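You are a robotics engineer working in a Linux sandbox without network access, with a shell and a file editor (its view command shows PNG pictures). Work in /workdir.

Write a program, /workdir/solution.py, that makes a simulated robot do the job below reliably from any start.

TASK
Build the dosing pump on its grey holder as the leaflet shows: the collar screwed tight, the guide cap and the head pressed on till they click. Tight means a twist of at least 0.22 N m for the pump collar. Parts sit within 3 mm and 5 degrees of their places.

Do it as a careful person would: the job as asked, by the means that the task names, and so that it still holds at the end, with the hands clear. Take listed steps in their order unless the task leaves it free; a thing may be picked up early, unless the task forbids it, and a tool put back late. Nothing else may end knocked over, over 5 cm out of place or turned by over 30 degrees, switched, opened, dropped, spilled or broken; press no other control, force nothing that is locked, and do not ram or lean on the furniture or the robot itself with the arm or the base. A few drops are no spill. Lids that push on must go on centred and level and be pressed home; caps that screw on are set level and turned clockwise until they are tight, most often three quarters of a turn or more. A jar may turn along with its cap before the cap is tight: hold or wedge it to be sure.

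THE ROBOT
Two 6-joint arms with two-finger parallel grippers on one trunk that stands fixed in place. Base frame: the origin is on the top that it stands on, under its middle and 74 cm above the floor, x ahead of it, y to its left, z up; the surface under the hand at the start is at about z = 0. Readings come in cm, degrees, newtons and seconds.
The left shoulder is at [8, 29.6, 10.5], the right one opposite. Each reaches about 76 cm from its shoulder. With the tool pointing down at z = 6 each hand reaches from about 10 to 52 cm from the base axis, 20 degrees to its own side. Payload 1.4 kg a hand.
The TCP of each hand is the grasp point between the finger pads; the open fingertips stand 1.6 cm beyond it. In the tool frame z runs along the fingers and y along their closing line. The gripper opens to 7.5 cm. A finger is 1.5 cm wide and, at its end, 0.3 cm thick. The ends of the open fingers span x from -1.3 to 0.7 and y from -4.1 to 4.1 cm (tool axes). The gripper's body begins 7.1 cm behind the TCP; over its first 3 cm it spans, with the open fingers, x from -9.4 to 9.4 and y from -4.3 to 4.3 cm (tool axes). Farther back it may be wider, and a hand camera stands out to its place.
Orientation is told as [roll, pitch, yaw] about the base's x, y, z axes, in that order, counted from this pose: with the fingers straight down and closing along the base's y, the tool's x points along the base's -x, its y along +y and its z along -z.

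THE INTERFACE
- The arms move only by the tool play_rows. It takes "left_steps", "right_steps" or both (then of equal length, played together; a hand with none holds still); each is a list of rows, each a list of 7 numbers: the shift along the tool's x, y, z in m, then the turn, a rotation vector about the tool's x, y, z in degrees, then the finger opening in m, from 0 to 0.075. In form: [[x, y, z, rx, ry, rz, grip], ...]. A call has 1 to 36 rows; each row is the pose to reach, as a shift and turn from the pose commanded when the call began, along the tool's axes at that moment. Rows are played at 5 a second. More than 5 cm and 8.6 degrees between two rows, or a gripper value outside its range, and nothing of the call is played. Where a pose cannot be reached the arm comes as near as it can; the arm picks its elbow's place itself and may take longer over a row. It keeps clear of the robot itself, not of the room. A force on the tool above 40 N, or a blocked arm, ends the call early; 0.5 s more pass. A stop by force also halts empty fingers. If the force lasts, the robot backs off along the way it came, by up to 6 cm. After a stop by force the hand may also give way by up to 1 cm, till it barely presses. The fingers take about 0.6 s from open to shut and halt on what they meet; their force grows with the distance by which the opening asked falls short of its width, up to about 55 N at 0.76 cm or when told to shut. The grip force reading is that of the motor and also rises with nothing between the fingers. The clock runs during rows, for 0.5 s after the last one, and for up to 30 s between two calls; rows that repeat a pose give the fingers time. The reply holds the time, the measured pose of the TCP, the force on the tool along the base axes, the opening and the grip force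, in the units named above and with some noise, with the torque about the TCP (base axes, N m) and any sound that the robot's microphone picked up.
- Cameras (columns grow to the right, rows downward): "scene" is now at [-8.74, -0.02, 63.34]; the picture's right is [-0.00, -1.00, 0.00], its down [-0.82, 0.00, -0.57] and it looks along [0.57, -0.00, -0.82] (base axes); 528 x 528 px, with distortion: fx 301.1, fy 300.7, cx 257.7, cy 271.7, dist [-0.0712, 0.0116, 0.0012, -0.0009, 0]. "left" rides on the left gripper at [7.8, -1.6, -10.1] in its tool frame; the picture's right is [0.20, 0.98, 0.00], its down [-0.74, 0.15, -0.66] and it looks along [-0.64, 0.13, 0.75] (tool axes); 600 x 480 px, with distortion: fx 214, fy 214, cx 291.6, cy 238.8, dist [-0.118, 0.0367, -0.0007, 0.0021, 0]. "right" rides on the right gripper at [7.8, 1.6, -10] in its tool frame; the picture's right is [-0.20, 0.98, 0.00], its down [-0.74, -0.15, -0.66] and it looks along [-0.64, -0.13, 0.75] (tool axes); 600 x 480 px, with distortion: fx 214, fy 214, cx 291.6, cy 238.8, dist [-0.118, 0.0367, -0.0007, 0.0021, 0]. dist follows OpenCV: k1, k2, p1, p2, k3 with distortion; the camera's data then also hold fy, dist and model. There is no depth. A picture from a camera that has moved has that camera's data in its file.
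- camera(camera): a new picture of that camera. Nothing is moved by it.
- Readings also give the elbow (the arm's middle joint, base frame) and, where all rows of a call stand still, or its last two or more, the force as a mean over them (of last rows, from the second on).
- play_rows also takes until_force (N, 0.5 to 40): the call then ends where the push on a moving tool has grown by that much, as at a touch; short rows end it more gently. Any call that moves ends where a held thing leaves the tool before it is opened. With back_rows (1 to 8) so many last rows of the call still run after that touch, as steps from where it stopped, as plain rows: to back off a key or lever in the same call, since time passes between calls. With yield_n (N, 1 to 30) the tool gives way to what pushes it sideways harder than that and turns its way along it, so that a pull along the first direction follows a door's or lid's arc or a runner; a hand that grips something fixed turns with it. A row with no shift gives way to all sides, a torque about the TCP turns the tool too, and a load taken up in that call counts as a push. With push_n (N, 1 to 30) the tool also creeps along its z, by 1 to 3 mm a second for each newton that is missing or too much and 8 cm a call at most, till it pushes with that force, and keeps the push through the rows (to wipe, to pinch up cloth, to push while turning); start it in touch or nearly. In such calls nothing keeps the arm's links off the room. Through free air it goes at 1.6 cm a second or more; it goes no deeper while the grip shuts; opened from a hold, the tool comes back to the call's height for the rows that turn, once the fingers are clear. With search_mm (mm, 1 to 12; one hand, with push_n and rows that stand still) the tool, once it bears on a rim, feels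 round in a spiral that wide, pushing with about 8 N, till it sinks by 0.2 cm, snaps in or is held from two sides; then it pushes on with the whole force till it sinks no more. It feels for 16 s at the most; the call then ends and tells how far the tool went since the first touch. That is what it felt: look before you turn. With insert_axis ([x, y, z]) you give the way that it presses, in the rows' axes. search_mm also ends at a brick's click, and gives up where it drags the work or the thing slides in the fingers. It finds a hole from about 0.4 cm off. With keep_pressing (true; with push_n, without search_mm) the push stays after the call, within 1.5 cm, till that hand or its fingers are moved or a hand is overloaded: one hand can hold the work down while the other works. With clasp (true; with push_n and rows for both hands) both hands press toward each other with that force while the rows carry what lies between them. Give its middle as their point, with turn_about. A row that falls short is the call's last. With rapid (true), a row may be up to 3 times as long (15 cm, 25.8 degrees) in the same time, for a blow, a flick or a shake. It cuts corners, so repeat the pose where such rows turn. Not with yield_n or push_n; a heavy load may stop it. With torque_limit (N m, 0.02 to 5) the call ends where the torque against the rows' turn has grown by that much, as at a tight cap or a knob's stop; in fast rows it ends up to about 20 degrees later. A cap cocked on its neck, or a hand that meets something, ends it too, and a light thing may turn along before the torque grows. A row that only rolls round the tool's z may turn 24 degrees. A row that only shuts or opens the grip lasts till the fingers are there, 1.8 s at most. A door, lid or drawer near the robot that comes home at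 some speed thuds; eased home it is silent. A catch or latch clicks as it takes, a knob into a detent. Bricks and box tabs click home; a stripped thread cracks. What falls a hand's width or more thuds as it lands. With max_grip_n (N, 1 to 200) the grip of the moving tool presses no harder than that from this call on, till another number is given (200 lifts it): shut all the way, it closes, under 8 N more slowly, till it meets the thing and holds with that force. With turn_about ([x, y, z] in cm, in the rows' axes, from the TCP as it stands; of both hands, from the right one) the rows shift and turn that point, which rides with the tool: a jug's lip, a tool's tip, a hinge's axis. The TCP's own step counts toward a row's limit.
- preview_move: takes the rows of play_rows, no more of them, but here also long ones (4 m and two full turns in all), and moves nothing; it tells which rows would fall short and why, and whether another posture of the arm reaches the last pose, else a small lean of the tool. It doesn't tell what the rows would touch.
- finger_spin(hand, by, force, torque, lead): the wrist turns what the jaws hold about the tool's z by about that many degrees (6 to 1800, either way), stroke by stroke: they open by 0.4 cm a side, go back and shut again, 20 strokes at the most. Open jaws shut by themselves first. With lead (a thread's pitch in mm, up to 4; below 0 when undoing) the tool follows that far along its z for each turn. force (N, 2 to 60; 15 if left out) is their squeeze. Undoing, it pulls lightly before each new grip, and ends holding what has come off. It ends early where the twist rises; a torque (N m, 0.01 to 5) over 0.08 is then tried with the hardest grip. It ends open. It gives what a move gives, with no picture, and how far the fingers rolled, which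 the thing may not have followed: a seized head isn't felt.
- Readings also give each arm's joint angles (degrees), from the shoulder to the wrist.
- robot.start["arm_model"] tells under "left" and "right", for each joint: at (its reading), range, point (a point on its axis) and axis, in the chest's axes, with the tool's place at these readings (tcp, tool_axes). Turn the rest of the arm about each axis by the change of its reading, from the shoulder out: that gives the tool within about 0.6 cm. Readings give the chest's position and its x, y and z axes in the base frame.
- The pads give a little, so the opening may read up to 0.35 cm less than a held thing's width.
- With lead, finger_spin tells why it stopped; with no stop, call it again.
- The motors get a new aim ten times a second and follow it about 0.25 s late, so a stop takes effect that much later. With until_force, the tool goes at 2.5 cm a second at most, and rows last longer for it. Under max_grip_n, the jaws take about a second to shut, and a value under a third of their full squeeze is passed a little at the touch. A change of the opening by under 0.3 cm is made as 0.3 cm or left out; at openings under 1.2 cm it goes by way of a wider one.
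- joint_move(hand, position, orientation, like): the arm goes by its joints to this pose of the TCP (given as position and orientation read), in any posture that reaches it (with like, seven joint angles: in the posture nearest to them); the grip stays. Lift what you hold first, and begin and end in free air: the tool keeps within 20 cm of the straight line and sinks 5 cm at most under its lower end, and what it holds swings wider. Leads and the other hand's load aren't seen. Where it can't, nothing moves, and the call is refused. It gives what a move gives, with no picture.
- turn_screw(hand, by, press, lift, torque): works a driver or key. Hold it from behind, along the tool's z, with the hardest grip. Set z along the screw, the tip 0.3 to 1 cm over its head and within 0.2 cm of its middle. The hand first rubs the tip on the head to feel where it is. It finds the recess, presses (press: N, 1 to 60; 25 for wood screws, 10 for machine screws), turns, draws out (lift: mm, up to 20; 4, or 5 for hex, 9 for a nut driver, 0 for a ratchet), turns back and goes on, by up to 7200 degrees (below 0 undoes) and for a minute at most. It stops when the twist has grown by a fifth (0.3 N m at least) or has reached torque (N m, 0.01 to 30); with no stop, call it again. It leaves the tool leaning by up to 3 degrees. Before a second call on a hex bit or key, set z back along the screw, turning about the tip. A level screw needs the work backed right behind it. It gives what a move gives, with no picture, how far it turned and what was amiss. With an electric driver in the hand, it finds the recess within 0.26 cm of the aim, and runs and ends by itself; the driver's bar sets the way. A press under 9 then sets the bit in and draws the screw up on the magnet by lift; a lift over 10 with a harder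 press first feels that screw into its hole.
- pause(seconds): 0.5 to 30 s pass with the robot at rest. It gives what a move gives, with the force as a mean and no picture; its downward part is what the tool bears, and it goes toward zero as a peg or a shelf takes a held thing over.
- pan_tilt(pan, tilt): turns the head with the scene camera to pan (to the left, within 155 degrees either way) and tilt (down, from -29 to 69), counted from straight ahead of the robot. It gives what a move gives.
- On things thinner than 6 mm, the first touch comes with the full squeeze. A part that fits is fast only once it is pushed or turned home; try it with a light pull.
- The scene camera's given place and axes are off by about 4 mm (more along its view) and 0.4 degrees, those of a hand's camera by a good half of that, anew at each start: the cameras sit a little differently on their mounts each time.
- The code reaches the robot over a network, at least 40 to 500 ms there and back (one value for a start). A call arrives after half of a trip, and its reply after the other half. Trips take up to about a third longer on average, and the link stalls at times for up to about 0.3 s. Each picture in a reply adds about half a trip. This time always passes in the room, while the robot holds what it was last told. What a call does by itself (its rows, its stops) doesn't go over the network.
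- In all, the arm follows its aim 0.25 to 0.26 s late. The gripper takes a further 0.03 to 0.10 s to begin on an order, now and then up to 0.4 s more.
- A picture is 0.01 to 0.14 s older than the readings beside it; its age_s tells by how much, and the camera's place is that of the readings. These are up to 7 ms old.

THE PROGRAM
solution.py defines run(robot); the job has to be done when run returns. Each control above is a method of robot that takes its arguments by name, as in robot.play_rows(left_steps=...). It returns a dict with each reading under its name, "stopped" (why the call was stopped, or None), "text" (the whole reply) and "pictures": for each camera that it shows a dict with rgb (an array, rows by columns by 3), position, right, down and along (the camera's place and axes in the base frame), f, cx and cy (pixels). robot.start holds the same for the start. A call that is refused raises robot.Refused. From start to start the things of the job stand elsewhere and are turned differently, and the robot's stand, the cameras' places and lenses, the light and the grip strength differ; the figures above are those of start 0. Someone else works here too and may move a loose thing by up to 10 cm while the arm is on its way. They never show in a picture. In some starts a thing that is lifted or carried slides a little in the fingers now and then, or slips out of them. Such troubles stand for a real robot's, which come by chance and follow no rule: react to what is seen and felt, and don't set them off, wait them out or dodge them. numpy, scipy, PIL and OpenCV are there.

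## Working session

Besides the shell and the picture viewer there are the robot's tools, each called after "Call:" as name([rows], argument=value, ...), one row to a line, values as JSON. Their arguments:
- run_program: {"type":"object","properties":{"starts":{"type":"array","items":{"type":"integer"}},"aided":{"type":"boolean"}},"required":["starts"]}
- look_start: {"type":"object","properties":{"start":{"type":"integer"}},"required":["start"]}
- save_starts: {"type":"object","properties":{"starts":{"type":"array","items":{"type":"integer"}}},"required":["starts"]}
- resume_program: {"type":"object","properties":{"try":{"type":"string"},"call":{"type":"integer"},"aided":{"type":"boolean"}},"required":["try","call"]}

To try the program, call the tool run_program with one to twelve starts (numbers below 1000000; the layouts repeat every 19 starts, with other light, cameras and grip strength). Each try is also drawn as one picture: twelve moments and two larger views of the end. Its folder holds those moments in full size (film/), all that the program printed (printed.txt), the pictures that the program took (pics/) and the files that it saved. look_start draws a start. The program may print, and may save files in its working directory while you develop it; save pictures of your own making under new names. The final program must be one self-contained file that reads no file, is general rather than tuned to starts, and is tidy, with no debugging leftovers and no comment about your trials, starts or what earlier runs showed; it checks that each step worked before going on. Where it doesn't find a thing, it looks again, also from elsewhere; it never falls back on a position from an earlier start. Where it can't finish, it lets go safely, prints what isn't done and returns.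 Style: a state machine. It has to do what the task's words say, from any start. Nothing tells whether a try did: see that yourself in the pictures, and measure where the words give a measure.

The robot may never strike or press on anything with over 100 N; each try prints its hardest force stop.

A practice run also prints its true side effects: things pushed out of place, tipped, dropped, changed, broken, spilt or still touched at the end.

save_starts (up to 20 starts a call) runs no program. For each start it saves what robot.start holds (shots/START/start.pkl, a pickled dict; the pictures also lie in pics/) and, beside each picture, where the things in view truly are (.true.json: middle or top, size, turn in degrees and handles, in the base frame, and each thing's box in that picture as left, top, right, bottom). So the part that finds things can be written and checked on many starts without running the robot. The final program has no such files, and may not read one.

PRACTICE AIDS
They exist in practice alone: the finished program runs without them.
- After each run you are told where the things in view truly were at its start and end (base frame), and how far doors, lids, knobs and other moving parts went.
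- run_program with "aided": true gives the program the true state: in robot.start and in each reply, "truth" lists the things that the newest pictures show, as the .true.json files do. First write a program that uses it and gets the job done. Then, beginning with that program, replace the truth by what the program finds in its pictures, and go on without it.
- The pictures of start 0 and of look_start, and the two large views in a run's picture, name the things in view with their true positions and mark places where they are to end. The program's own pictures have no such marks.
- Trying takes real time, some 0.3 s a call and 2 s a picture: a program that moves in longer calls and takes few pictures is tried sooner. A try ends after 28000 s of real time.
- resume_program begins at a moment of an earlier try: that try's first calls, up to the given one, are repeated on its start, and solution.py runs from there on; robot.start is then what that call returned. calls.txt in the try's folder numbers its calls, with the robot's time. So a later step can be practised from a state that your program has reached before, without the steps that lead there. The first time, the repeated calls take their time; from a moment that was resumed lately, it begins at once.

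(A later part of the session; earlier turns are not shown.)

Call:
run_program(starts=[0,1,3,6,7,10,13,14,15,16,17,18])

```text
start 0: the program ran to its end; ended at 52 s after 27 calls; force stops 0; side effects: none; picture: runs/022_start0/film.png
truly, at the start (base frame, cm): gasket middle [38.6, 12.5, 1.9], turned -97.0 degrees; pump barrel middle [32.3, 24.0, 4.2], turned 87.0 degrees; valve ball middle [33.7, 7.1, 0.8], turned 131.0 degrees; ball cage middle [40.0, 6.3, 0.9], turned 180.0 degrees; pump spring middle [46.0, 2.5, 1.5], turned 0.0 degrees; piston middle [38.9, -17.6, 3.8], turned -49.0 degrees; pump collar middle [31.6, -24.0, 1.1], turned 85.0 degrees; guide cap middle [23.2, -10.1, 1.0], turned -100.0 degrees; pump head middle [46.2, -11.6, 1.5], turned 69.0 degrees; blue dish soap bottle middle [41.0, 35.0, 6.9], turned -83.0 degrees; green screw cap middle [30.5, 36.0, 1.8], turned -90.0 degrees; blue nozzle middle [27.5, 42.0, 0.9], turned -90.0 degrees; yellow nozzle middle [28.5, 48.0, 0.9], turned -90.0 degrees; leaflet middle [62.8, 1.1, 13.3], turned -91.0 degrees; green dust cover middle [27.5, 55.0, 1.3], turned -90.0 degrees; leaflet middle [61.9, 59.0, 13.3], turned -90.0 degrees
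truly, at the end (base frame, cm): gasket middle [38.6, 12.5, 1.9], turned -97.0 degrees; pump barrel middle [32.3, 24.0, 4.2], turned 87.0 degrees; valve ball middle [33.7, 7.1, 0.8], turned 131.0 degrees; ball cage middle [40.0, 6.3, 0.9], turned 180.0 degrees; pump spring middle [46.0, 2.5, 1.5], turned 0.0 degrees; piston middle [38.9, -17.6, 3.8], turned -49.0 degrees; pump collar middle [31.6, -24.0, 1.1], turned 85.0 degrees; guide cap middle [23.2, -10.1, 1.0], turned -100.0 degrees; pump head middle [46.2, -11.6, 1.5], turned 69.0 degrees; green screw cap middle [30.5, 36.0, 1.8], turned -90.0 degrees; blue nozzle middle [27.5, 42.0, 0.9], turned -90.0 degrees; blue dish soap bottle middle [41.0, 35.0, 6.9], turned -83.0 degrees; yellow nozzle middle [28.5, 48.0, 0.9], turned -90.0 degrees
== 0 t=0.0 cpu=1 start_gasket
== 6 t=12.4 cpu=1 survey_gasket
== 7 t=12.4 cpu=2 calibrate_gasket
 0.81 0.79 0.93 0.86  cal left [ 0.3  -0.83  1.3  -3.01  1.12 -1.13] [-1.44 -0.23 -0.05] max 2.9
 0.92 0.87 0.88 0.91  cal right [ 0.88  0.11  0.06 -0.17  0.8   4.02] [-0.46 -0.29 -0.04] max 1.3
== 27 t=52.2 cpu=5 find_gasket
Traceback (most recent call last):
  File "/workdir/dev/harness.py", line 53, in drive
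    nxt=job.advance(getattr(job,name)) if hasattr(job,'advance') else getattr(job,name)()
                                                                      ~~~~~~~~~~~~~~~~~^^
  File "solution.py", line 9, in find
    self.travel(a,Pose(sh+about_z(h)@[18,0,19],leaning(h,8))); a.look()
    ~~~~~~~~~~~^^^^^^^^^^^^^^^^^^^^^^^^^^^^^^^^^^^^^^^^^^^^^^
  File "/workdir/src/h_job.py", line 39, in travel
    reply = arm.follow(route(arm, goal, points, self.bench.obstacles() + [OtherArm(other, other.q)]))
                       ~~~~~^^^^^^^^^^^^^^^^^^^^^^^^^^^^^^^^^^^^^^^^^^^^^^^^^^^^^^^^^^^^^^^^^^^^^^^^
  File "/workdir/src/f_bench.py", line 146, in route
    raise Setback(f"the {arm.hand} hand cannot reach {np.round(goal.p)}")
lib.Setback: the left hand cannot reach [24. 27. 19.]

start 1: the program ran to its end; ended at 43 s after 27 calls; force stops 0; side effects: none; picture: runs/022_start1/film.png
truly, at the start (base frame, cm): gasket middle [39.6, 12.5, 1.9], turned -92.0 degrees; pump barrel middle [18.1, 0.9, 4.2], turned -112.0 degrees; valve ball middle [41.6, 0.0, 0.8], turned 138.0 degrees; ball cage middle [27.9, 19.2, 0.9], turned -38.0 degrees; pump spring middle [39.7, -27.2, 1.5], turned -90.0 degrees; piston middle [35.3, 21.1, 3.8], turned 69.0 degrees; pump collar middle [18.4, -7.7, 1.1], turned -86.0 degrees; guide cap middle [17.3, -16.0, 1.0], turned 149.0 degrees; pump head middle [35.4, -14.2, 1.5], turned 70.0 degrees; blue dish soap bottle middle [41.0, 35.0, 6.9], turned -83.0 degrees; green screw cap middle [30.5, 36.0, 1.8], turned -90.0 degrees; blue nozzle middle [27.5, 42.0, 0.9], turned -90.0 degrees; leaflet middle [61.2, -12.0, 13.3], turned -91.0 degrees; yellow nozzle middle [28.5, 48.0, 0.9], turned -90.0 degrees; green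 dust cover middle [27.5, 55.0, 1.3], turned -90.0 degrees; leaflet middle [61.9, 59.0, 13.3], turned -90.0 degrees
truly, at the end (base frame, cm): gasket middle [39.6, 12.5, 1.9], turned -92.0 degrees; pump barrel middle [18.1, 0.9, 4.2], turned -112.0 degrees; valve ball middle [41.6, 0.0, 0.8], turned 138.0 degrees; ball cage middle [27.9, 19.2, 0.9], turned -38.0 degrees; pump spring middle [39.7, -27.2, 1.5], turned -90.0 degrees; piston middle [35.3, 21.1, 3.8], turned 69.0 degrees; pump collar middle [18.4, -7.7, 1.1], turned -86.0 degrees; guide cap middle [17.3, -16.0, 1.0], turned 149.0 degrees; pump head middle [35.4, -14.2, 1.5], turned 70.0 degrees; green screw cap middle [30.5, 36.0, 1.8], turned -90.0 degrees; blue nozzle middle [27.5, 42.0, 0.9], turned -90.0 degrees; blue dish soap bottle middle [41.0, 35.0, 6.9], turned -83.0 degrees; yellow nozzle middle [28.5, 48.0, 0.9], turned -90.0 degrees
== 0 t=0.0 cpu=1 start_gasket
== 6 t=10.8 cpu=1 survey_gasket
== 7 t=10.8 cpu=2 calibrate_gasket
 0.86 0.76 0.92 0.89  cal left [-0.73 -0.32  0.92 -0.38 -2.11  2.83] [-0.33  1.13 -0.04] max 3.0
 0.94 0.93 0.92 0.94  cal right [ 1.26 -0.17 -0.02 -4.17  1.93 -0.14] [-1.5   0.84 -0.04] max 3.0
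== 27 t=42.5 cpu=5 find_gasket
Traceback (most recent call last):
  File "/workdir/dev/harness.py", line 53, in drive
    nxt=job.advance(getattr(job,name)) if hasattr(job,'advance') else getattr(job,name)()
                                                                      ~~~~~~~~~~~~~~~~~^^
  File "solution.py", line 9, in find
    self.travel(a,Pose(sh+about_z(h)@[18,0,19],leaning(h,8))); a.look()
    ~~~~~~~~~~~^^^^^^^^^^^^^^^^^^^^^^^^^^^^^^^^^^^^^^^^^^^^^^
  File "/workdir/src/h_job.py", line 39, in travel
    reply = arm.follow(route(arm, goal, points, self.bench.obstacles() + [OtherArm(other, other.q)]))
                       ~~~~~^^^^^^^^^^^^^^^^^^^^^^^^^^^^^^^^^^^^^^^^^^^^^^^^^^^^^^^^^^^^^^^^^^^^^^^^
  File "/workdir/src/f_bench.py", line 146, in route
    raise Setback(f"the {arm.hand} hand cannot reach {np.round(goal.p)}")
lib.Setback: the left hand cannot reach [24. 27. 19.]

start 3: the program ran to its end; ended at 68 s after 38 calls; force stops 0; side effects: none; picture: runs/022_start3/film.png
truly, at the start (base frame, cm): gasket middle [33.6, 6.9, 1.9], turned -90.0 degrees; pump barrel middle [18.8, 27.7, 4.2], turned -63.0 degrees; valve ball middle [33.6, 24.4, 0.8], turned -135.0 degrees; ball cage middle [42.4, -4.3, 0.9], turned 164.0 degrees; pump spring middle [43.9, -10.8, 1.5], turned -39.0 degrees; piston middle [13.4, -6.6, 3.8], turned -77.0 degrees; pump collar middle [42.1, 6.9, 1.1], turned -3.0 degrees; guide cap middle [25.8, -16.5, 1.0], turned 11.0 degrees; pump head middle [38.2, -23.2, 1.5], turned 173.0 degrees; blue dish soap bottle middle [36.0, 30.0, 6.9], turned -83.0 degrees; green screw cap middle [25.5, 31.0, 1.8], turned -90.0 degrees; blue nozzle middle [22.5, 37.0, 0.9], turned -90.0 degrees; yellow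 nozzle middle [23.5, 43.0, 0.9], turned -90.0 degrees; leaflet middle [56.9, -9.0, 13.3], turned -90.0 degrees; green dust cover middle [22.5, 50.0, 1.3], turned -90.0 degrees; leaflet middle [56.9, 54.0, 13.3], turned -90.0 degrees
truly, at the end (base frame, cm): gasket middle [33.6, 6.9, 1.9], turned -90.0 degrees; pump barrel middle [18.8, 27.7, 4.2], turned -63.0 degrees; valve ball middle [33.6, 24.4, 0.8], turned -135.0 degrees; ball cage middle [42.4, -4.3, 0.9], turned 164.0 degrees; pump spring middle [43.9, -10.8, 1.5], turned -39.0 degrees; piston middle [13.4, -6.6, 3.8], turned -77.0 degrees; pump collar middle [42.1, 6.9, 1.1], turned -3.0 degrees; guide cap middle [25.8, -16.5, 1.0], turned 11.0 degrees; pump head middle [38.2, -23.2, 1.5], turned 173.0 degrees; blue dish soap bottle middle [36.0, 30.0, 6.9], turned -83.0 degrees; green screw cap middle [25.5, 31.0, 1.8], turned -90.0 degrees; blue nozzle middle [22.5, 37.0, 0.9], turned -90.0 degrees; yellow nozzle middle [23.5, 43.0, 0.9], turned -90.0 degrees; green dust cover middle [22.5, 50.0, 1.3], turned -90.0 degrees; leaflet middle [56.9, 54.0, 13.3], turned -90.0 degrees; green dish soap bottle middle [37.0, 70.0, 6.9], turned -99.0 degrees
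== 0 t=0.0 cpu=1 start_gasket
== 6 t=11.3 cpu=1 survey_gasket
== 7 t=11.3 cpu=2 calibrate_gasket
 0.80 0.87 0.92 0.92  cal left [ 0.26  0.29  0.15  0.13  1.75 -1.48] [-0.05  0.66 -0.03] max 2.3
 0.89 0.94 0.91 0.94  cal right [-0.1   0.13  0.6   2.66 -0.29  5.46] [ 1.3   0.41 -0.03] max 2.6
== 27 t=46.4 cpu=5 find_gasket

start 6: the program ran to its end; ended at 67 s after 38 calls; force stops 0; side effects: none; picture: runs/022_start6/film.png
truly, at the start (base frame, cm): gasket middle [38.7, 7.5, 1.9], turned -90.0 degrees; pump barrel middle [35.6, 14.5, 4.2], turned -21.0 degrees; valve ball middle [27.6, 20.2, 0.8], turned 78.0 degrees; ball cage middle [21.0, 3.8, 0.9], turned -30.0 degrees; pump spring middle [34.1, -26.8, 1.5], turned 9.0 degrees; piston middle [32.4, -34.1, 3.8], turned 134.0 degrees; pump collar middle [23.8, -20.2, 1.1], turned 114.0 degrees; guide cap middle [42.9, -19.3, 1.0], turned -37.0 degrees; pump head middle [15.5, -15.7, 1.5], turned -84.0 degrees; blue dish soap bottle middle [40.9, 29.9, 6.9], turned -83.0 degrees; green screw cap middle [30.5, 31.0, 1.8], turned -90.0 degrees; blue nozzle middle [27.5, 37.0, 0.9], turned -90.0 degrees; yellow nozzle middle [28.5, 43.0, 0.9], turned -90.0 degrees; green dust cover middle [27.5, 50.0, 1.3], turned -90.0 degrees; leaflet middle [61.8, -7.1, 13.3], turned -88.0 degrees; leaflet middle [61.9, 54.0, 13.3], turned -90.0 degrees
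truly, at the end (base frame, cm): gasket middle [38.7, 7.5, 1.9], turned -90.0 degrees; pump barrel middle [35.6, 14.5, 4.2], turned -21.0 degrees; valve ball middle [27.6, 20.2, 0.8], turned 78.0 degrees; ball cage middle [21.0, 3.8, 0.9], turned -30.0 degrees; pump spring middle [34.1, -26.8, 1.5], turned 9.0 degrees; piston middle [32.4, -34.1, 3.8], turned 134.0 degrees; pump collar middle [23.8, -20.2, 1.1], turned 114.0 degrees; guide cap middle [42.9, -19.3, 1.0], turned -37.0 degrees; pump head middle [15.5, -15.7, 1.5], turned -84.0 degrees; blue nozzle middle [27.5, 37.0, 0.9], turned -90.0 degrees; green screw cap middle [30.5, 31.0, 1.8], turned -90.0 degrees; yellow nozzle middle [28.5, 43.0, 0.9], turned -90.0 degrees; blue dish soap bottle middle [40.9, 29.9, 6.9], turned -83.0 degrees; green dust cover middle [27.5, 50.0, 1.3], turned -90.0 degrees
== 0 t=0.0 cpu=1 start_gasket
== 6 t=11.8 cpu=1 survey_gasket
== 7 t=11.8 cpu=2 calibrate_gasket
 0.86 0.93 0.98 0.95  cal left [-0.24  0.46  0.08  1.39 -0.11  0.82] [ 0.82 -0.25  0.  ] max 1.9
 0.88 0.89 0.93 0.94  cal right [-0.   -0.34  1.13  1.84  0.12 -2.57] [ 1.4  -0.19 -0.05] max 2.8
== 27 t=46.0 cpu=5 find_gasket

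start 7: the program ran to its end; ended at 56 s after 32 calls; force stops 0; side effects: none; picture: runs/022_start7/film.png
truly, at the start (base frame, cm): gasket middle [34.1, 7.5, 1.9], turned -89.0 degrees; pump barrel middle [10.6, -1.0, 4.2], turned 103.0 degrees; valve ball middle [27.7, 23.5, 0.8], turned -18.0 degrees; ball cage middle [31.9, 17.0, 0.9], turned 91.0 degrees; pump spring middle [34.8, -26.7, 1.5], turned -138.0 degrees; piston middle [42.0, 13.3, 3.8], turned -19.0 degrees; pump collar middle [14.9, -11.0, 1.1], turned 7.0 degrees; guide cap middle [23.3, -17.5, 1.0], turned 148.0 degrees; pump head middle [39.4, -11.4, 1.5], turned 170.0 degrees; blue dish soap bottle middle [36.0, 30.0, 6.9], turned -83.0 degrees; green screw cap middle [25.5, 31.0, 1.8], turned -90.0 degrees; blue nozzle middle [22.5, 37.0, 0.9], turned -90.0 degrees; yellow nozzle middle [23.5, 43.0, 0.9], turned -90.0 degrees; leaflet middle [56.9, -9.0, 13.3], turned -90.0 degrees; green dust cover middle [22.5, 50.0, 1.3], turned -90.0 degrees; leaflet middle [56.9, 54.0, 13.3], turned -90.0 degrees
truly, at the end (base frame, cm): gasket middle [34.1, 7.5, 1.9], turned -89.0 degrees; pump barrel middle [10.6, -1.0, 4.2], turned 103.0 degrees; valve ball middle [27.7, 23.5, 0.8], turned -18.0 degrees; ball cage middle [31.9, 17.0, 0.9], turned 91.0 degrees; pump spring middle [34.8, -26.7, 1.5], turned -138.0 degrees; piston middle [42.0, 13.3, 3.8], turned -19.0 degrees; pump collar middle [14.9, -11.0, 1.1], turned 7.0 degrees; guide cap middle [23.3, -17.5, 1.0], turned 148.0 degrees; pump head middle [39.4, -11.4, 1.5], turned 170.0 degrees; blue dish soap bottle middle [36.0, 30.0, 6.9], turned -83.0 degrees; green screw cap middle [25.5, 31.0, 1.8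], turned -90.0 degrees; blue nozzle middle [22.5, 37.0, 0.9], turned -90.0 degrees; yellow nozzle middle [23.5, 43.0, 0.9], turned -90.0 degrees; green dust cover middle [22.5, 50.0, 1.3], turned -90.0 degrees; leaflet middle [56.9, 54.0, 13.3], turned -90.0 degrees; green dish soap bottle middle [37.0, 70.0, 6.9], turned -99.0 degrees
== 0 t=0.0 cpu=1 start_gasket
== 6 t=11.2 cpu=1 survey_gasket
== 7 t=11.2 cpu=2 calibrate_gasket
 0.86 0.87 0.93 0.93  cal left [-0.62  0.49  0.19  1.58 -1.11 -2.6 ] [ 1.13  0.24 -0.01] max 2.4
 0.90 0.88 0.86 0.84  cal right [ 0.81 -0.83  0.56 -3.11  1.67  2.01] [-0.5   0.25 -0.05] max 1.4
== 27 t=45.3 cpu=6 find_gasket
Traceback (most recent call last):
  File "/workdir/dev/harness.py", line 53, in drive
    nxt=job.advance(getattr(job,name)) if hasattr(job,'advance') else getattr(job,name)()
                                                                      ~~~~~~~~~~~~~~~~~^^
  File "solution.py", line 9, in find
    self.travel(a,Pose(sh+about_z(h)@[18,0,19],leaning(h,8))); a.look()
    ~~~~~~~~~~~^^^^^^^^^^^^^^^^^^^^^^^^^^^^^^^^^^^^^^^^^^^^^^
  File "/workdir/src/h_job.py", line 39, in travel
    reply = arm.follow(route(arm, goal, points, self.bench.obstacles() + [OtherArm(other, other.q)]))
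                       ~~~~~^^^^^^^^^^^^^^^^^^^^^^^^^^^^^^^^^^^^^^^^^^^^^^^^^^^^^^^^^^^^^^^^^^^^^^^^
  File "/workdir/src/f_bench.py", line 146, in route
    raise Setback(f"the {arm.hand} hand cannot reach {np.round(goal.p)}")
lib.Setback: the right hand cannot reach [ 24. -27.  19.]

start 10: the program ran to its end; ended at 53 s after 32 calls; force stops 0; side effects: none; picture: runs/022_start10/film.png
truly, at the start (base frame, cm): gasket middle [38.0, 13.2, 1.9], turned -85.0 degrees; pump barrel middle [47.0, 7.6, 4.2], turned 153.0 degrees; valve ball middle [47.0, 27.9, 0.8], turned -73.0 degrees; ball cage middle [35.2, 24.2, 0.9], turned 60.0 degrees; pump spring middle [17.6, -19.2, 1.5], turned 71.0 degrees; piston middle [43.8, -4.1, 3.8], turned 133.0 degrees; pump collar middle [32.7, -13.4, 1.1], turned -142.0 degrees; guide cap middle [23.6, 5.1, 1.0], turned 174.0 degrees; pump head middle [43.7, -22.2, 1.5], turned 162.0 degrees; blue dish soap bottle middle [41.0, 35.0, 6.9], turned -83.0 degrees; green screw cap middle [30.5, 36.0, 1.8], turned -90.0 degrees; blue nozzle middle [27.5, 42.0, 0.9], turned -90.0 degrees; yellow nozzle middle [28.5, 48.0, 0.9], turned -90.0 degrees; leaflet middle [62.1, -5.6, 13.3], turned -89.0 degrees; green dust cover middle [27.5, 55.0, 1.3], turned -90.0 degrees; leaflet middle [61.9, 59.0, 13.3], turned -90.0 degrees
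truly, at the end (base frame, cm): gasket middle [38.0, 13.2, 1.9], turned -85.0 degrees; pump barrel middle [47.0, 7.6, 4.2], turned 153.0 degrees; valve ball middle [47.0, 27.9, 0.8], turned -73.0 degrees; ball cage middle [35.2, 24.2, 0.9], turned 60.0 degrees; pump spring middle [17.6, -19.2, 1.5], turned 71.0 degrees; piston middle [43.8, -4.1, 3.8], turned 133.0 degrees; pump collar middle [32.7, -13.4, 1.1], turned -142.0 degrees; guide cap middle [23.6, 5.1, 1.0], turned 174.0 degrees; pump head middle [43.7, -22.2, 1.5], turned 162.0 degrees; green screw cap middle [30.5, 36.0, 1.8], turned -90.0 degrees; blue nozzle middle [27.5, 42.0, 0.9], turned -90.0 degrees; blue dish soap bottle middle [41.0, 35.0, 6.9], turned -83.0 degrees; yellow nozzle middle [28.5, 48.0, 0.9], turned -90.0 degrees
== 0 t=0.0 cpu=1 start_gasket
== 6 t=11.0 cpu=1 survey_gasket
== 7 t=11.0 cpu=2 calibrate_gasket
 0.85 0.74 0.94 0.89  cal left [-0.35 -0.25  0.82  0.58 -0.41 -0.8 ] [ 0.75  0.07 -0.02] max 1.6
 0.92 0.97 0.92 0.94  cal right [ 0.55  0.22 -0.16 -2.59 -0.9  -4.42] [-0.59  0.04 -0.04] max 1.5
== 27 t=43.3 cpu=6 find_gasket
Traceback (most recent call last):
  File "/workdir/dev/harness.py", line 53, in drive
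    nxt=job.advance(getattr(job,name)) if hasattr(job,'advance') else getattr(job,name)()
                                                                      ~~~~~~~~~~~~~~~~~^^
  File "solution.py", line 9, in find
    self.travel(a,Pose(sh+about_z(h)@[18,0,19],leaning(h,8))); a.look()
    ~~~~~~~~~~~^^^^^^^^^^^^^^^^^^^^^^^^^^^^^^^^^^^^^^^^^^^^^^
  File "/workdir/src/h_job.py", line 39, in travel
    reply = arm.follow(route(arm, goal, points, self.bench.obstacles() + [OtherArm(other, other.q)]))
                       ~~~~~^^^^^^^^^^^^^^^^^^^^^^^^^^^^^^^^^^^^^^^^^^^^^^^^^^^^^^^^^^^^^^^^^^^^^^^^
  File "/workdir/src/f_bench.py", line 146, in route
    raise Setback(f"the {arm.hand} hand cannot reach {np.round(goal.p)}")
lib.Setback: the right hand cannot reach [ 24. -27.  19.]

start 13: the program ran to its end; ended at 70 s after 38 calls; force stops 0; side effects: none; picture: runs/022_start13/film.png
truly, at the start (base frame, cm): gasket middle [37.9, 12.2, 1.9], turned -93.0 degrees; pump barrel middle [46.2, 2.4, 4.2], turned 59.0 degrees; valve ball middle [32.2, 19.6, 0.8], turned 72.0 degrees; ball cage middle [32.0, 21.9, 0.9], turned -100.0 degrees; pump spring middle [23.0, -3.6, 1.5], turned 20.0 degrees; piston middle [39.6, -26.2, 3.8], turned -4.0 degrees; pump collar middle [43.6, -11.4, 1.1], turned 6.0 degrees; guide cap middle [32.1, -27.6, 1.0], turned 7.0 degrees; pump head middle [27.3, -17.3, 1.5], turned -35.0 degrees; blue dish soap bottle middle [41.0, 35.0, 6.9], turned -83.0 degrees; green screw cap middle [30.5, 36.0, 1.8], turned -90.0 degrees; blue nozzle middle [27.5, 42.0, 0.9], turned -90.0 degrees; yellow nozzle middle [28.5, 48.0, 0.9], turned -90.0 degrees; leaflet middle [61.9, -4.0, 13.3], turned -90.0 degrees; green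 dust cover middle [27.5, 55.0, 1.3], turned -90.0 degrees; leaflet middle [61.9, 59.0, 13.3], turned -90.0 degrees
truly, at the end (base frame, cm): gasket middle [37.9, 12.2, 1.9], turned -93.0 degrees; pump barrel middle [46.2, 2.4, 4.2], turned 59.0 degrees; valve ball middle [32.2, 19.6, 0.8], turned 72.0 degrees; ball cage middle [32.0, 21.9, 0.9], turned -100.0 degrees; pump spring middle [23.0, -3.6, 1.5], turned 20.0 degrees; piston middle [39.6, -26.2, 3.8], turned -4.0 degrees; pump collar middle [43.6, -11.4, 1.1], turned 6.0 degrees; guide cap middle [32.1, -27.6, 1.0], turned 7.0 degrees; pump head middle [27.3, -17.3, 1.5], turned -35.0 degrees; green screw cap middle [30.5, 36.0, 1.8], turned -90.0 degrees; blue nozzle middle [27.5, 42.0, 0.9], turned -90.0 degrees; blue dish soap bottle middle [41.0, 35.0, 6.9], turned -83.0 degrees; yellow nozzle middle [28.5, 48.0, 0.9], turned -90.0 degrees
== 0 t=0.0 cpu=1 start_gasket
== 6 t=11.7 cpu=1 survey_gasket
== 7 t=11.7 cpu=2 calibrate_gasket
 0.86 0.90 0.98 0.93  cal left [ 0.11  0.29  0.27  0.82  1.23 -0.71] [ 0.14 -0.06 -0.01] max 2.1
 0.89 0.96 0.96 0.96  cal right [ 0.48 -0.01  0.69  0.63  1.04 -2.16] [ 0.44  0.26 -0.04] max 1.3
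== 27 t=47.8 cpu=6 find_gasket

start 14: the program ran to its end; ended at 64 s after 34 calls; force stops 0; side effects: none; picture: runs/022_start14/film.png
truly, at the start (base frame, cm): gasket middle [38.5, 12.3, 1.9], turned -92.0 degrees; pump barrel middle [26.8, 5.5, 4.2], turned -115.0 degrees; valve ball middle [23.1, 17.5, 0.8], turned 39.0 degrees; ball cage middle [35.0, 29.9, 0.9], turned 49.0 degrees; pump spring middle [46.8, 3.8, 1.5], turned 10.0 degrees; piston middle [41.4, -12.2, 3.8], turned 167.0 degrees; pump collar middle [35.8, -20.6, 1.1], turned -178.0 degrees; guide cap middle [29.8, -28.5, 1.0], turned 85.0 degrees; pump head middle [18.7, 2.6, 1.5], turned 90.0 degrees; green screw cap middle [30.5, 36.0, 1.8], turned -90.0 degrees; blue dish soap bottle middle [41.0, 35.0, 6.9], turned -83.0 degrees; blue nozzle middle [27.5, 42.0, 0.9], turned -90.0 degrees; yellow nozzle middle [28.5, 48.0, 0.9], turned -90.0 degrees; green dust cover middle [27.5, 55.0, 1.3], turned -90.0 degrees; leaflet middle [61.7, -4.8, 13.3], turned -90.0 degrees; leaflet middle [61.9, 59.0, 13.3], turned -90.0 degrees
truly, at the end (base frame, cm): gasket middle [38.5, 12.3, 1.9], turned -92.0 degrees; pump barrel middle [26.8, 5.5, 4.2], turned -115.0 degrees; valve ball middle [23.1, 17.5, 0.8], turned 39.0 degrees; ball cage middle [35.0, 29.9, 0.9], turned 49.0 degrees; pump spring middle [46.8, 3.8, 1.5], turned 10.0 degrees; piston middle [41.4, -12.2, 3.8], turned 167.0 degrees; pump collar middle [35.8, -20.6, 1.1], turned -178.0 degrees; guide cap middle [29.8, -28.5, 1.0], turned 85.0 degrees; pump head middle [18.7, 2.6, 1.5], turned 90.0 degrees; green screw cap middle [30.5, 36.0, 1.8], turned -90.0 degrees; blue nozzle middle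 [27.5, 42.0, 0.9], turned -90.0 degrees; blue dish soap bottle middle [41.0, 35.0, 6.9], turned -83.0 degrees; yellow nozzle middle [28.5, 48.0, 0.9], turned -90.0 degrees; leaflet middle [61.7, -4.8, 13.3], turned -90.0 degrees
== 0 t=0.0 cpu=1 start_gasket
== 6 t=11.6 cpu=1 survey_gasket
== 7 t=11.6 cpu=2 calibrate_gasket
 0.62 0.75 0.81 0.75  cal left [-0.32 -1.    2.23  1.19 -0.03  1.62] [ 0.47  0.24 -0.01] max 1.6
 0.88 0.92 0.89 0.93  cal right [ 1.59  0.28  0.12 -0.02  2.22  0.59] [-0.21  0.19 -0.03] max 1.7
== 27 t=49.0 cpu=5 find_gasket
Traceback (most recent call last):
  File "/workdir/dev/harness.py", line 53, in drive
    nxt=job.advance(getattr(job,name)) if hasattr(job,'advance') else getattr(job,name)()
                                                                      ~~~~~~~~~~~~~~~~~^^
  File "solution.py", line 9, in find
    self.travel(a,Pose(sh+about_z(h)@[18,0,19],leaning(h,8))); a.look()
    ~~~~~~~~~~~^^^^^^^^^^^^^^^^^^^^^^^^^^^^^^^^^^^^^^^^^^^^^^
  File "/workdir/src/h_job.py", line 39, in travel
    reply = arm.follow(route(arm, goal, points, self.bench.obstacles() + [OtherArm(other, other.q)]))
                       ~~~~~^^^^^^^^^^^^^^^^^^^^^^^^^^^^^^^^^^^^^^^^^^^^^^^^^^^^^^^^^^^^^^^^^^^^^^^^
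  File "/workdir/src/f_bench.py", line 146, in route
    raise Setback(f"the {arm.hand} hand cannot reach {np.round(goal.p)}")
lib.Setback: the right hand cannot reach [ 16. -15.  19.]

start 15: the program ran to its end; ended at 80 s after 38 calls; force stops 0; side effects: none; picture: runs/022_start15/film.png
truly, at the start (base frame, cm): gasket middle [38.7, 12.5, 1.9], turned -90.0 degrees; pump barrel middle [53.0, 22.6, 4.2], turned 79.0 degrees; valve ball middle [43.9, 8.5, 0.8], turned 46.0 degrees; ball cage middle [48.2, 16.5, 0.9], turned 178.0 degrees; pump spring middle [43.0, -3.4, 1.5], turned 57.0 degrees; piston middle [40.3, -20.9, 3.8], turned 167.0 degrees; pump collar middle [22.1, 10.0, 1.1], turned 170.0 degrees; guide cap middle [17.4, -16.1, 1.0], turned -116.0 degrees; pump head middle [33.9, -9.8, 1.5], turned 82.0 degrees; blue dish soap bottle middle [41.0, 35.0, 6.9], turned -83.0 degrees; green screw cap middle [30.5, 36.0, 1.8], turned -90.0 degrees; blue nozzle middle [27.5, 42.0, 0.9], turned -90.0 degrees; leaflet middle [60.4, -8.4, 13.3], turned -92.0 degrees; yellow nozzle middle [28.5, 48.0, 0.9], turned -90.0 degrees; green dust cover middle [27.5, 55.0, 1.3], turned -90.0 degrees; leaflet middle [61.9, 59.0, 13.3], turned -90.0 degrees
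truly, at the end (base frame, cm): gasket middle [38.7, 12.5, 1.9], turned -90.0 degrees; pump barrel middle [53.0, 22.6, 4.2], turned 79.0 degrees; valve ball middle [43.9, 8.5, 0.8], turned 46.0 degrees; ball cage middle [48.2, 16.5, 0.9], turned 178.0 degrees; pump spring middle [43.0, -3.4, 1.5], turned 57.0 degrees; piston middle [40.3, -20.9, 3.8], turned 167.0 degrees; pump collar middle [22.1, 10.0, 1.1], turned 170.0 degrees; guide cap middle [17.4, -16.1, 1.0], turned -116.0 degrees; pump head middle [33.9, -9.8, 1.5], turned 82.0 degrees; green screw cap middle [30.5, 36.0, 1.8], turned -90.0 degrees; blue nozzle middle [27.5, 42.0, 0.9], turned -90.0 degrees; blue dish soap bottle middle [41.0, 35.0, 6.9], turned -83.0 degrees; yellow nozzle middle [28.5, 48.0, 0.9], turned -90.0 degrees
== 0 t=0.0 cpu=1 start_gasket
== 6 t=12.8 cpu=1 survey_gasket
== 7 t=12.8 cpu=2 calibrate_gasket
 0.89 0.84 0.93 0.91  cal left [ 0.41  0.74 -0.4   1.69  1.1   1.05] [ 0.57 -0.26 -0.01] max 2.8
 0.88 0.94 0.95 0.94  cal right [-0.48 -0.04  0.84  0.69  0.6   0.82] [ 0.25 -0.16 -0.04] max 1.6
== 27 t=54.3 cpu=5 find_gasket

start 16: the program ran to its end; ended at 49 s after 27 calls; force stops 0; side effects: none; picture: runs/022_start16/film.png
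truly, at the start (base frame, cm): gasket middle [38.4, 7.7, 1.9], turned -99.0 degrees; pump barrel middle [36.4, 17.4, 4.2], turned 133.0 degrees; valve ball middle [48.0, 10.4, 0.8], turned -3.0 degrees; ball cage middle [46.8, 5.9, 0.9], turned 26.0 degrees; pump spring middle [42.6, -14.5, 1.5], turned -153.0 degrees; piston middle [24.3, -13.1, 3.8], turned -72.0 degrees; pump collar middle [27.5, -29.6, 1.1], turned 115.0 degrees; guide cap middle [17.7, -1.8, 1.0], turned -90.0 degrees; pump head middle [8.7, -8.7, 1.5], turned 148.0 degrees; blue dish soap bottle middle [41.0, 30.0, 6.9], turned -83.0 degrees; green screw cap middle [30.5, 31.0, 1.8], turned -90.0 degrees; blue nozzle middle [27.5, 37.0, 0.9], turned -90.0 degrees; yellow nozzle middle [28.5, 43.0, 0.9], turned -90.0 degrees; green dust cover middle [27.5, 50.0, 1.3], turned -90.0 degrees; leaflet middle [62.8, -9.2, 13.3], turned -91.0 degrees; leaflet middle [61.9, 54.0, 13.3], turned -90.0 degrees
truly, at the end (base frame, cm): gasket middle [38.4, 7.7, 1.9], turned -99.0 degrees; pump barrel middle [36.4, 17.4, 4.2], turned 133.0 degrees; valve ball middle [48.0, 10.4, 0.8], turned -3.0 degrees; ball cage middle [46.8, 5.9, 0.9], turned 26.0 degrees; pump spring middle [42.6, -14.5, 1.5], turned -153.0 degrees; piston middle [24.3, -13.1, 3.8], turned -72.0 degrees; pump collar middle [27.5, -29.6, 1.1], turned 115.0 degrees; guide cap middle [17.7, -1.8, 1.0], turned -90.0 degrees; pump head middle [8.7, -8.7, 1.5], turned 148.0 degrees; blue nozzle middle [27.5, 37.0, 0.9], turned -90.0 degrees; green screw cap middle [30.5, 31.0, 1.8], turned -90.0 degrees; yellow nozzle middle [28.5, 43.0, 0.9], turned -90.0 degrees; blue dish soap bottle middle [41.0, 30.0, 6.9], turned -83.0 degrees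; green dust cover middle [27.5, 50.0, 1.3], turned -90.0 degrees; green dish soap bottle middle [42.0, 70.0, 6.9], turned -99.0 degrees
== 0 t=0.0 cpu=1 start_gasket
== 6 t=11.9 cpu=1 survey_gasket
== 7 t=11.9 cpu=2 calibrate_gasket
 0.88 0.90 0.96 0.94  cal left [ 0.37 -0.28  0.82 -0.04  1.55  2.22] [ 0.    0.14 -0.03] max 1.7
 0.88 0.98 0.93 0.94  cal right [0.66 0.01 0.87 1.89 2.16 1.61] [ 0.56  0.19 -0.03] max 2.5
== 27 t=48.8 cpu=5 find_gasket
Traceback (most recent call last):
  File "/workdir/dev/harness.py", line 53, in drive
    nxt=job.advance(getattr(job,name)) if hasattr(job,'advance') else getattr(job,name)()
                                                                      ~~~~~~~~~~~~~~~~~^^
  File "solution.py", line 9, in find
    self.travel(a,Pose(sh+about_z(h)@[18,0,19],leaning(h,8))); a.look()
    ~~~~~~~~~~~^^^^^^^^^^^^^^^^^^^^^^^^^^^^^^^^^^^^^^^^^^^^^^
  File "/workdir/src/h_job.py", line 39, in travel
    reply = arm.follow(route(arm, goal, points, self.bench.obstacles() + [OtherArm(other, other.q)]))
                       ~~~~~^^^^^^^^^^^^^^^^^^^^^^^^^^^^^^^^^^^^^^^^^^^^^^^^^^^^^^^^^^^^^^^^^^^^^^^^
  File "/workdir/src/f_bench.py", line 146, in route
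    raise Setback(f"the {arm.hand} hand cannot reach {np.round(goal.p)}")
lib.Setback: the left hand cannot reach [24. 27. 19.]

start 17: the program ran to its end; ended at 55 s after 27 calls; force stops 0; side effects: none; picture: runs/022_start17/film.png
truly, at the start (base frame, cm): gasket middle [39.0, 12.2, 1.9], turned -92.0 degrees; pump barrel middle [14.3, 3.1, 4.2], turned 169.0 degrees; valve ball middle [49.2, -15.0, 0.8], turned 17.0 degrees; ball cage middle [43.9, -8.0, 0.9], turned -88.0 degrees; pump spring middle [22.2, -1.3, 1.5], turned -27.0 degrees; piston middle [49.5, 8.3, 3.8], turned -174.0 degrees; pump collar middle [42.0, -16.4, 1.1], turned -35.0 degrees; guide cap middle [43.4, 3.2, 1.0], turned -155.0 degrees; pump head middle [27.4, -15.2, 1.5], turned 112.0 degrees; blue dish soap bottle middle [41.0, 35.0, 6.9], turned -83.0 degrees; green screw cap middle [30.5, 36.0, 1.8], turned -90.0 degrees; blue nozzle middle [27.5, 42.0, 0.9], turned -90.0 degrees; yellow nozzle middle [28.5, 48.0, 0.9], turned -90.0 degrees; leaflet middle [63.1, -5.6, 13.3], turned -90.0 degrees; green dust cover middle [27.5, 55.0, 1.3], turned -90.0 degrees; leaflet middle [61.9, 59.0, 13.3], turned -90.0 degrees
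truly, at the end (base frame, cm): gasket middle [39.0, 12.2, 1.9], turned -92.0 degrees; pump barrel middle [14.3, 3.1, 4.2], turned 169.0 degrees; valve ball middle [49.2, -15.0, 0.8], turned 17.0 degrees; ball cage middle [43.9, -8.0, 0.9], turned -88.0 degrees; pump spring middle [22.2, -1.3, 1.5], turned -27.0 degrees; piston middle [49.5, 8.3, 3.8], turned -174.0 degrees; pump collar middle [42.0, -16.4, 1.1], turned -35.0 degrees; guide cap middle [43.4, 3.2, 1.0], turned -155.0 degrees; pump head middle [27.4, -15.2, 1.5], turned 112.0 degrees; green screw cap middle [30.5, 36.0, 1.8], turned -90.0 degrees; blue nozzle middle [27.5, 42.0, 0.9], turned -90.0 degrees; blue dish soap bottle middle [41.0, 35.0, 6.9], turned -83.0 degrees; yellow nozzle middle [28.5, 48.0, 0.9], turned -90.0 degrees
== 0 t=0.0 cpu=1 start_gasket
== 6 t=12.9 cpu=1 survey_gasket
== 7 t=12.9 cpu=2 calibrate_gasket
 0.86 0.86 0.94 0.86  cal left [ 0.41 -0.49  1.12 -1.28 -1.51  2.1 ] [ 0.03  0.08 -0.03] max 1.7
 0.85 0.91 0.90 0.95  cal right [ 0.5  -0.44  0.31 -3.69  2.74  0.38] [-1.64 -0.17 -0.04] max 3.3
== 27 t=54.6 cpu=5 find_gasket
Traceback (most recent call last):
  File "/workdir/dev/harness.py", line 53, in drive
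    nxt=job.advance(getattr(job,name)) if hasattr(job,'advance') else getattr(job,name)()
                                                                      ~~~~~~~~~~~~~~~~~^^
  File "solution.py", line 9, in find
    self.travel(a,Pose(sh+about_z(h)@[18,0,19],leaning(h,8))); a.look()
    ~~~~~~~~~~~^^^^^^^^^^^^^^^^^^^^^^^^^^^^^^^^^^^^^^^^^^^^^^
  File "/workdir/src/h_job.py", line 39, in travel
    reply = arm.follow(route(arm, goal, points, self.bench.obstacles() + [OtherArm(other, other.q)]))
                       ~~~~~^^^^^^^^^^^^^^^^^^^^^^^^^^^^^^^^^^^^^^^^^^^^^^^^^^^^^^^^^^^^^^^^^^^^^^^^
  File "/workdir/src/f_bench.py", line 146, in route
    raise Setback(f"the {arm.hand} hand cannot reach {np.round(goal.p)}")
lib.Setback: the left hand cannot reach [24. 27. 19.]

start 18: the program ran to its end; ended at 56 s after 32 calls; force stops 0; side effects: none; picture: runs/022_start18/film.png
truly, at the start (base frame, cm): gasket middle [37.7, 12.2, 1.9], turned -91.0 degrees; pump barrel middle [29.9, 24.6, 4.2], turned 83.0 degrees; valve ball middle [48.6, 21.1, 0.8], turned -112.0 degrees; ball cage middle [14.0, 12.2, 0.9], turned 89.0 degrees; pump spring middle [28.2, -9.0, 1.5], turned 139.0 degrees; piston middle [42.0, -9.1, 3.8], turned 33.0 degrees; pump collar middle [27.7, -17.5, 1.1], turned 104.0 degrees; guide cap middle [42.9, -1.8, 1.0], turned 118.0 degrees; pump head middle [42.2, -20.6, 1.5], turned 126.0 degrees; blue dish soap bottle middle [41.0, 35.0, 6.9], turned -83.0 degrees; green screw cap middle [30.5, 36.0, 1.8], turned -90.0 degrees; blue nozzle middle [27.5, 42.0, 0.9], turned -90.0 degrees; yellow nozzle middle [28.5, 48.0, 0.9], turned -90.0 degrees; leaflet middle [62.1, -7.6, 13.3], turned -90.0 degrees; green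 dust cover middle [27.5, 55.0, 1.3], turned -90.0 degrees; leaflet middle [61.9, 59.0, 13.3], turned -90.0 degrees
truly, at the end (base frame, cm): gasket middle [37.7, 12.2, 1.9], turned -91.0 degrees; pump barrel middle [29.9, 24.6, 4.2], turned 83.0 degrees; valve ball middle [48.6, 21.1, 0.8], turned -112.0 degrees; ball cage middle [14.0, 12.2, 0.9], turned 89.0 degrees; pump spring middle [28.2, -9.0, 1.5], turned 139.0 degrees; piston middle [42.0, -9.1, 3.8], turned 33.0 degrees; pump collar middle [27.7, -17.5, 1.1], turned 104.0 degrees; guide cap middle [42.9, -1.8, 1.0], turned 118.0 degrees; pump head middle [42.2, -20.6, 1.5], turned 126.0 degrees; green screw cap middle [30.5, 36.0, 1.8], turned -90.0 degrees; blue nozzle middle [27.5, 42.0, 0.9], turned -90.0 degrees; blue dish soap bottle middle [41.0, 35.0, 6.9], turned -83.0 degrees; yellow nozzle middle [28.5, 48.0, 0.9], turned -90.0 degrees
== 0 t=0.0 cpu=1 start_gasket
== 6 t=11.4 cpu=1 survey_gasket
== 7 t=11.4 cpu=2 calibrate_gasket
 0.82 0.79 0.88 0.82  cal left [ 0.98 -0.44  0.72  0.85  3.69 -1.18] [ 0.02 -0.05 -0.03] max 1.7
 0.93 0.93 0.92 0.94  cal right [ 0.38 -0.06 -0.4  -3.92 -1.54  0.53] [-1.87 -0.08 -0.04] max 3.7
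== 27 t=46.1 cpu=6 find_gasket
Traceback (most recent call last):
  File "/workdir/dev/harness.py", line 53, in drive
    nxt=job.advance(getattr(job,name)) if hasattr(job,'advance') else getattr(job,name)()
                                                                      ~~~~~~~~~~~~~~~~~^^
  File "solution.py", line 9, in find
    self.travel(a,Pose(sh+about_z(h)@[18,0,19],leaning(h,8))); a.look()
    ~~~~~~~~~~~^^^^^^^^^^^^^^^^^^^^^^^^^^^^^^^^^^^^^^^^^^^^^^
  File "/workdir/src/h_job.py", line 39, in travel
    reply = arm.follow(route(arm, goal, points, self.bench.obstacles() + [OtherArm(other, other.q)]))
                       ~~~~~^^^^^^^^^^^^^^^^^^^^^^^^^^^^^^^^^^^^^^^^^^^^^^^^^^^^^^^^^^^^^^^^^^^^^^^^
  File "/workdir/src/f_bench.py", line 146, in route
    raise Setback(f"the {arm.hand} hand cannot reach {np.round(goal.p)}")
lib.Setback: the right hand cannot reach [ 24. -27.  19.]
```

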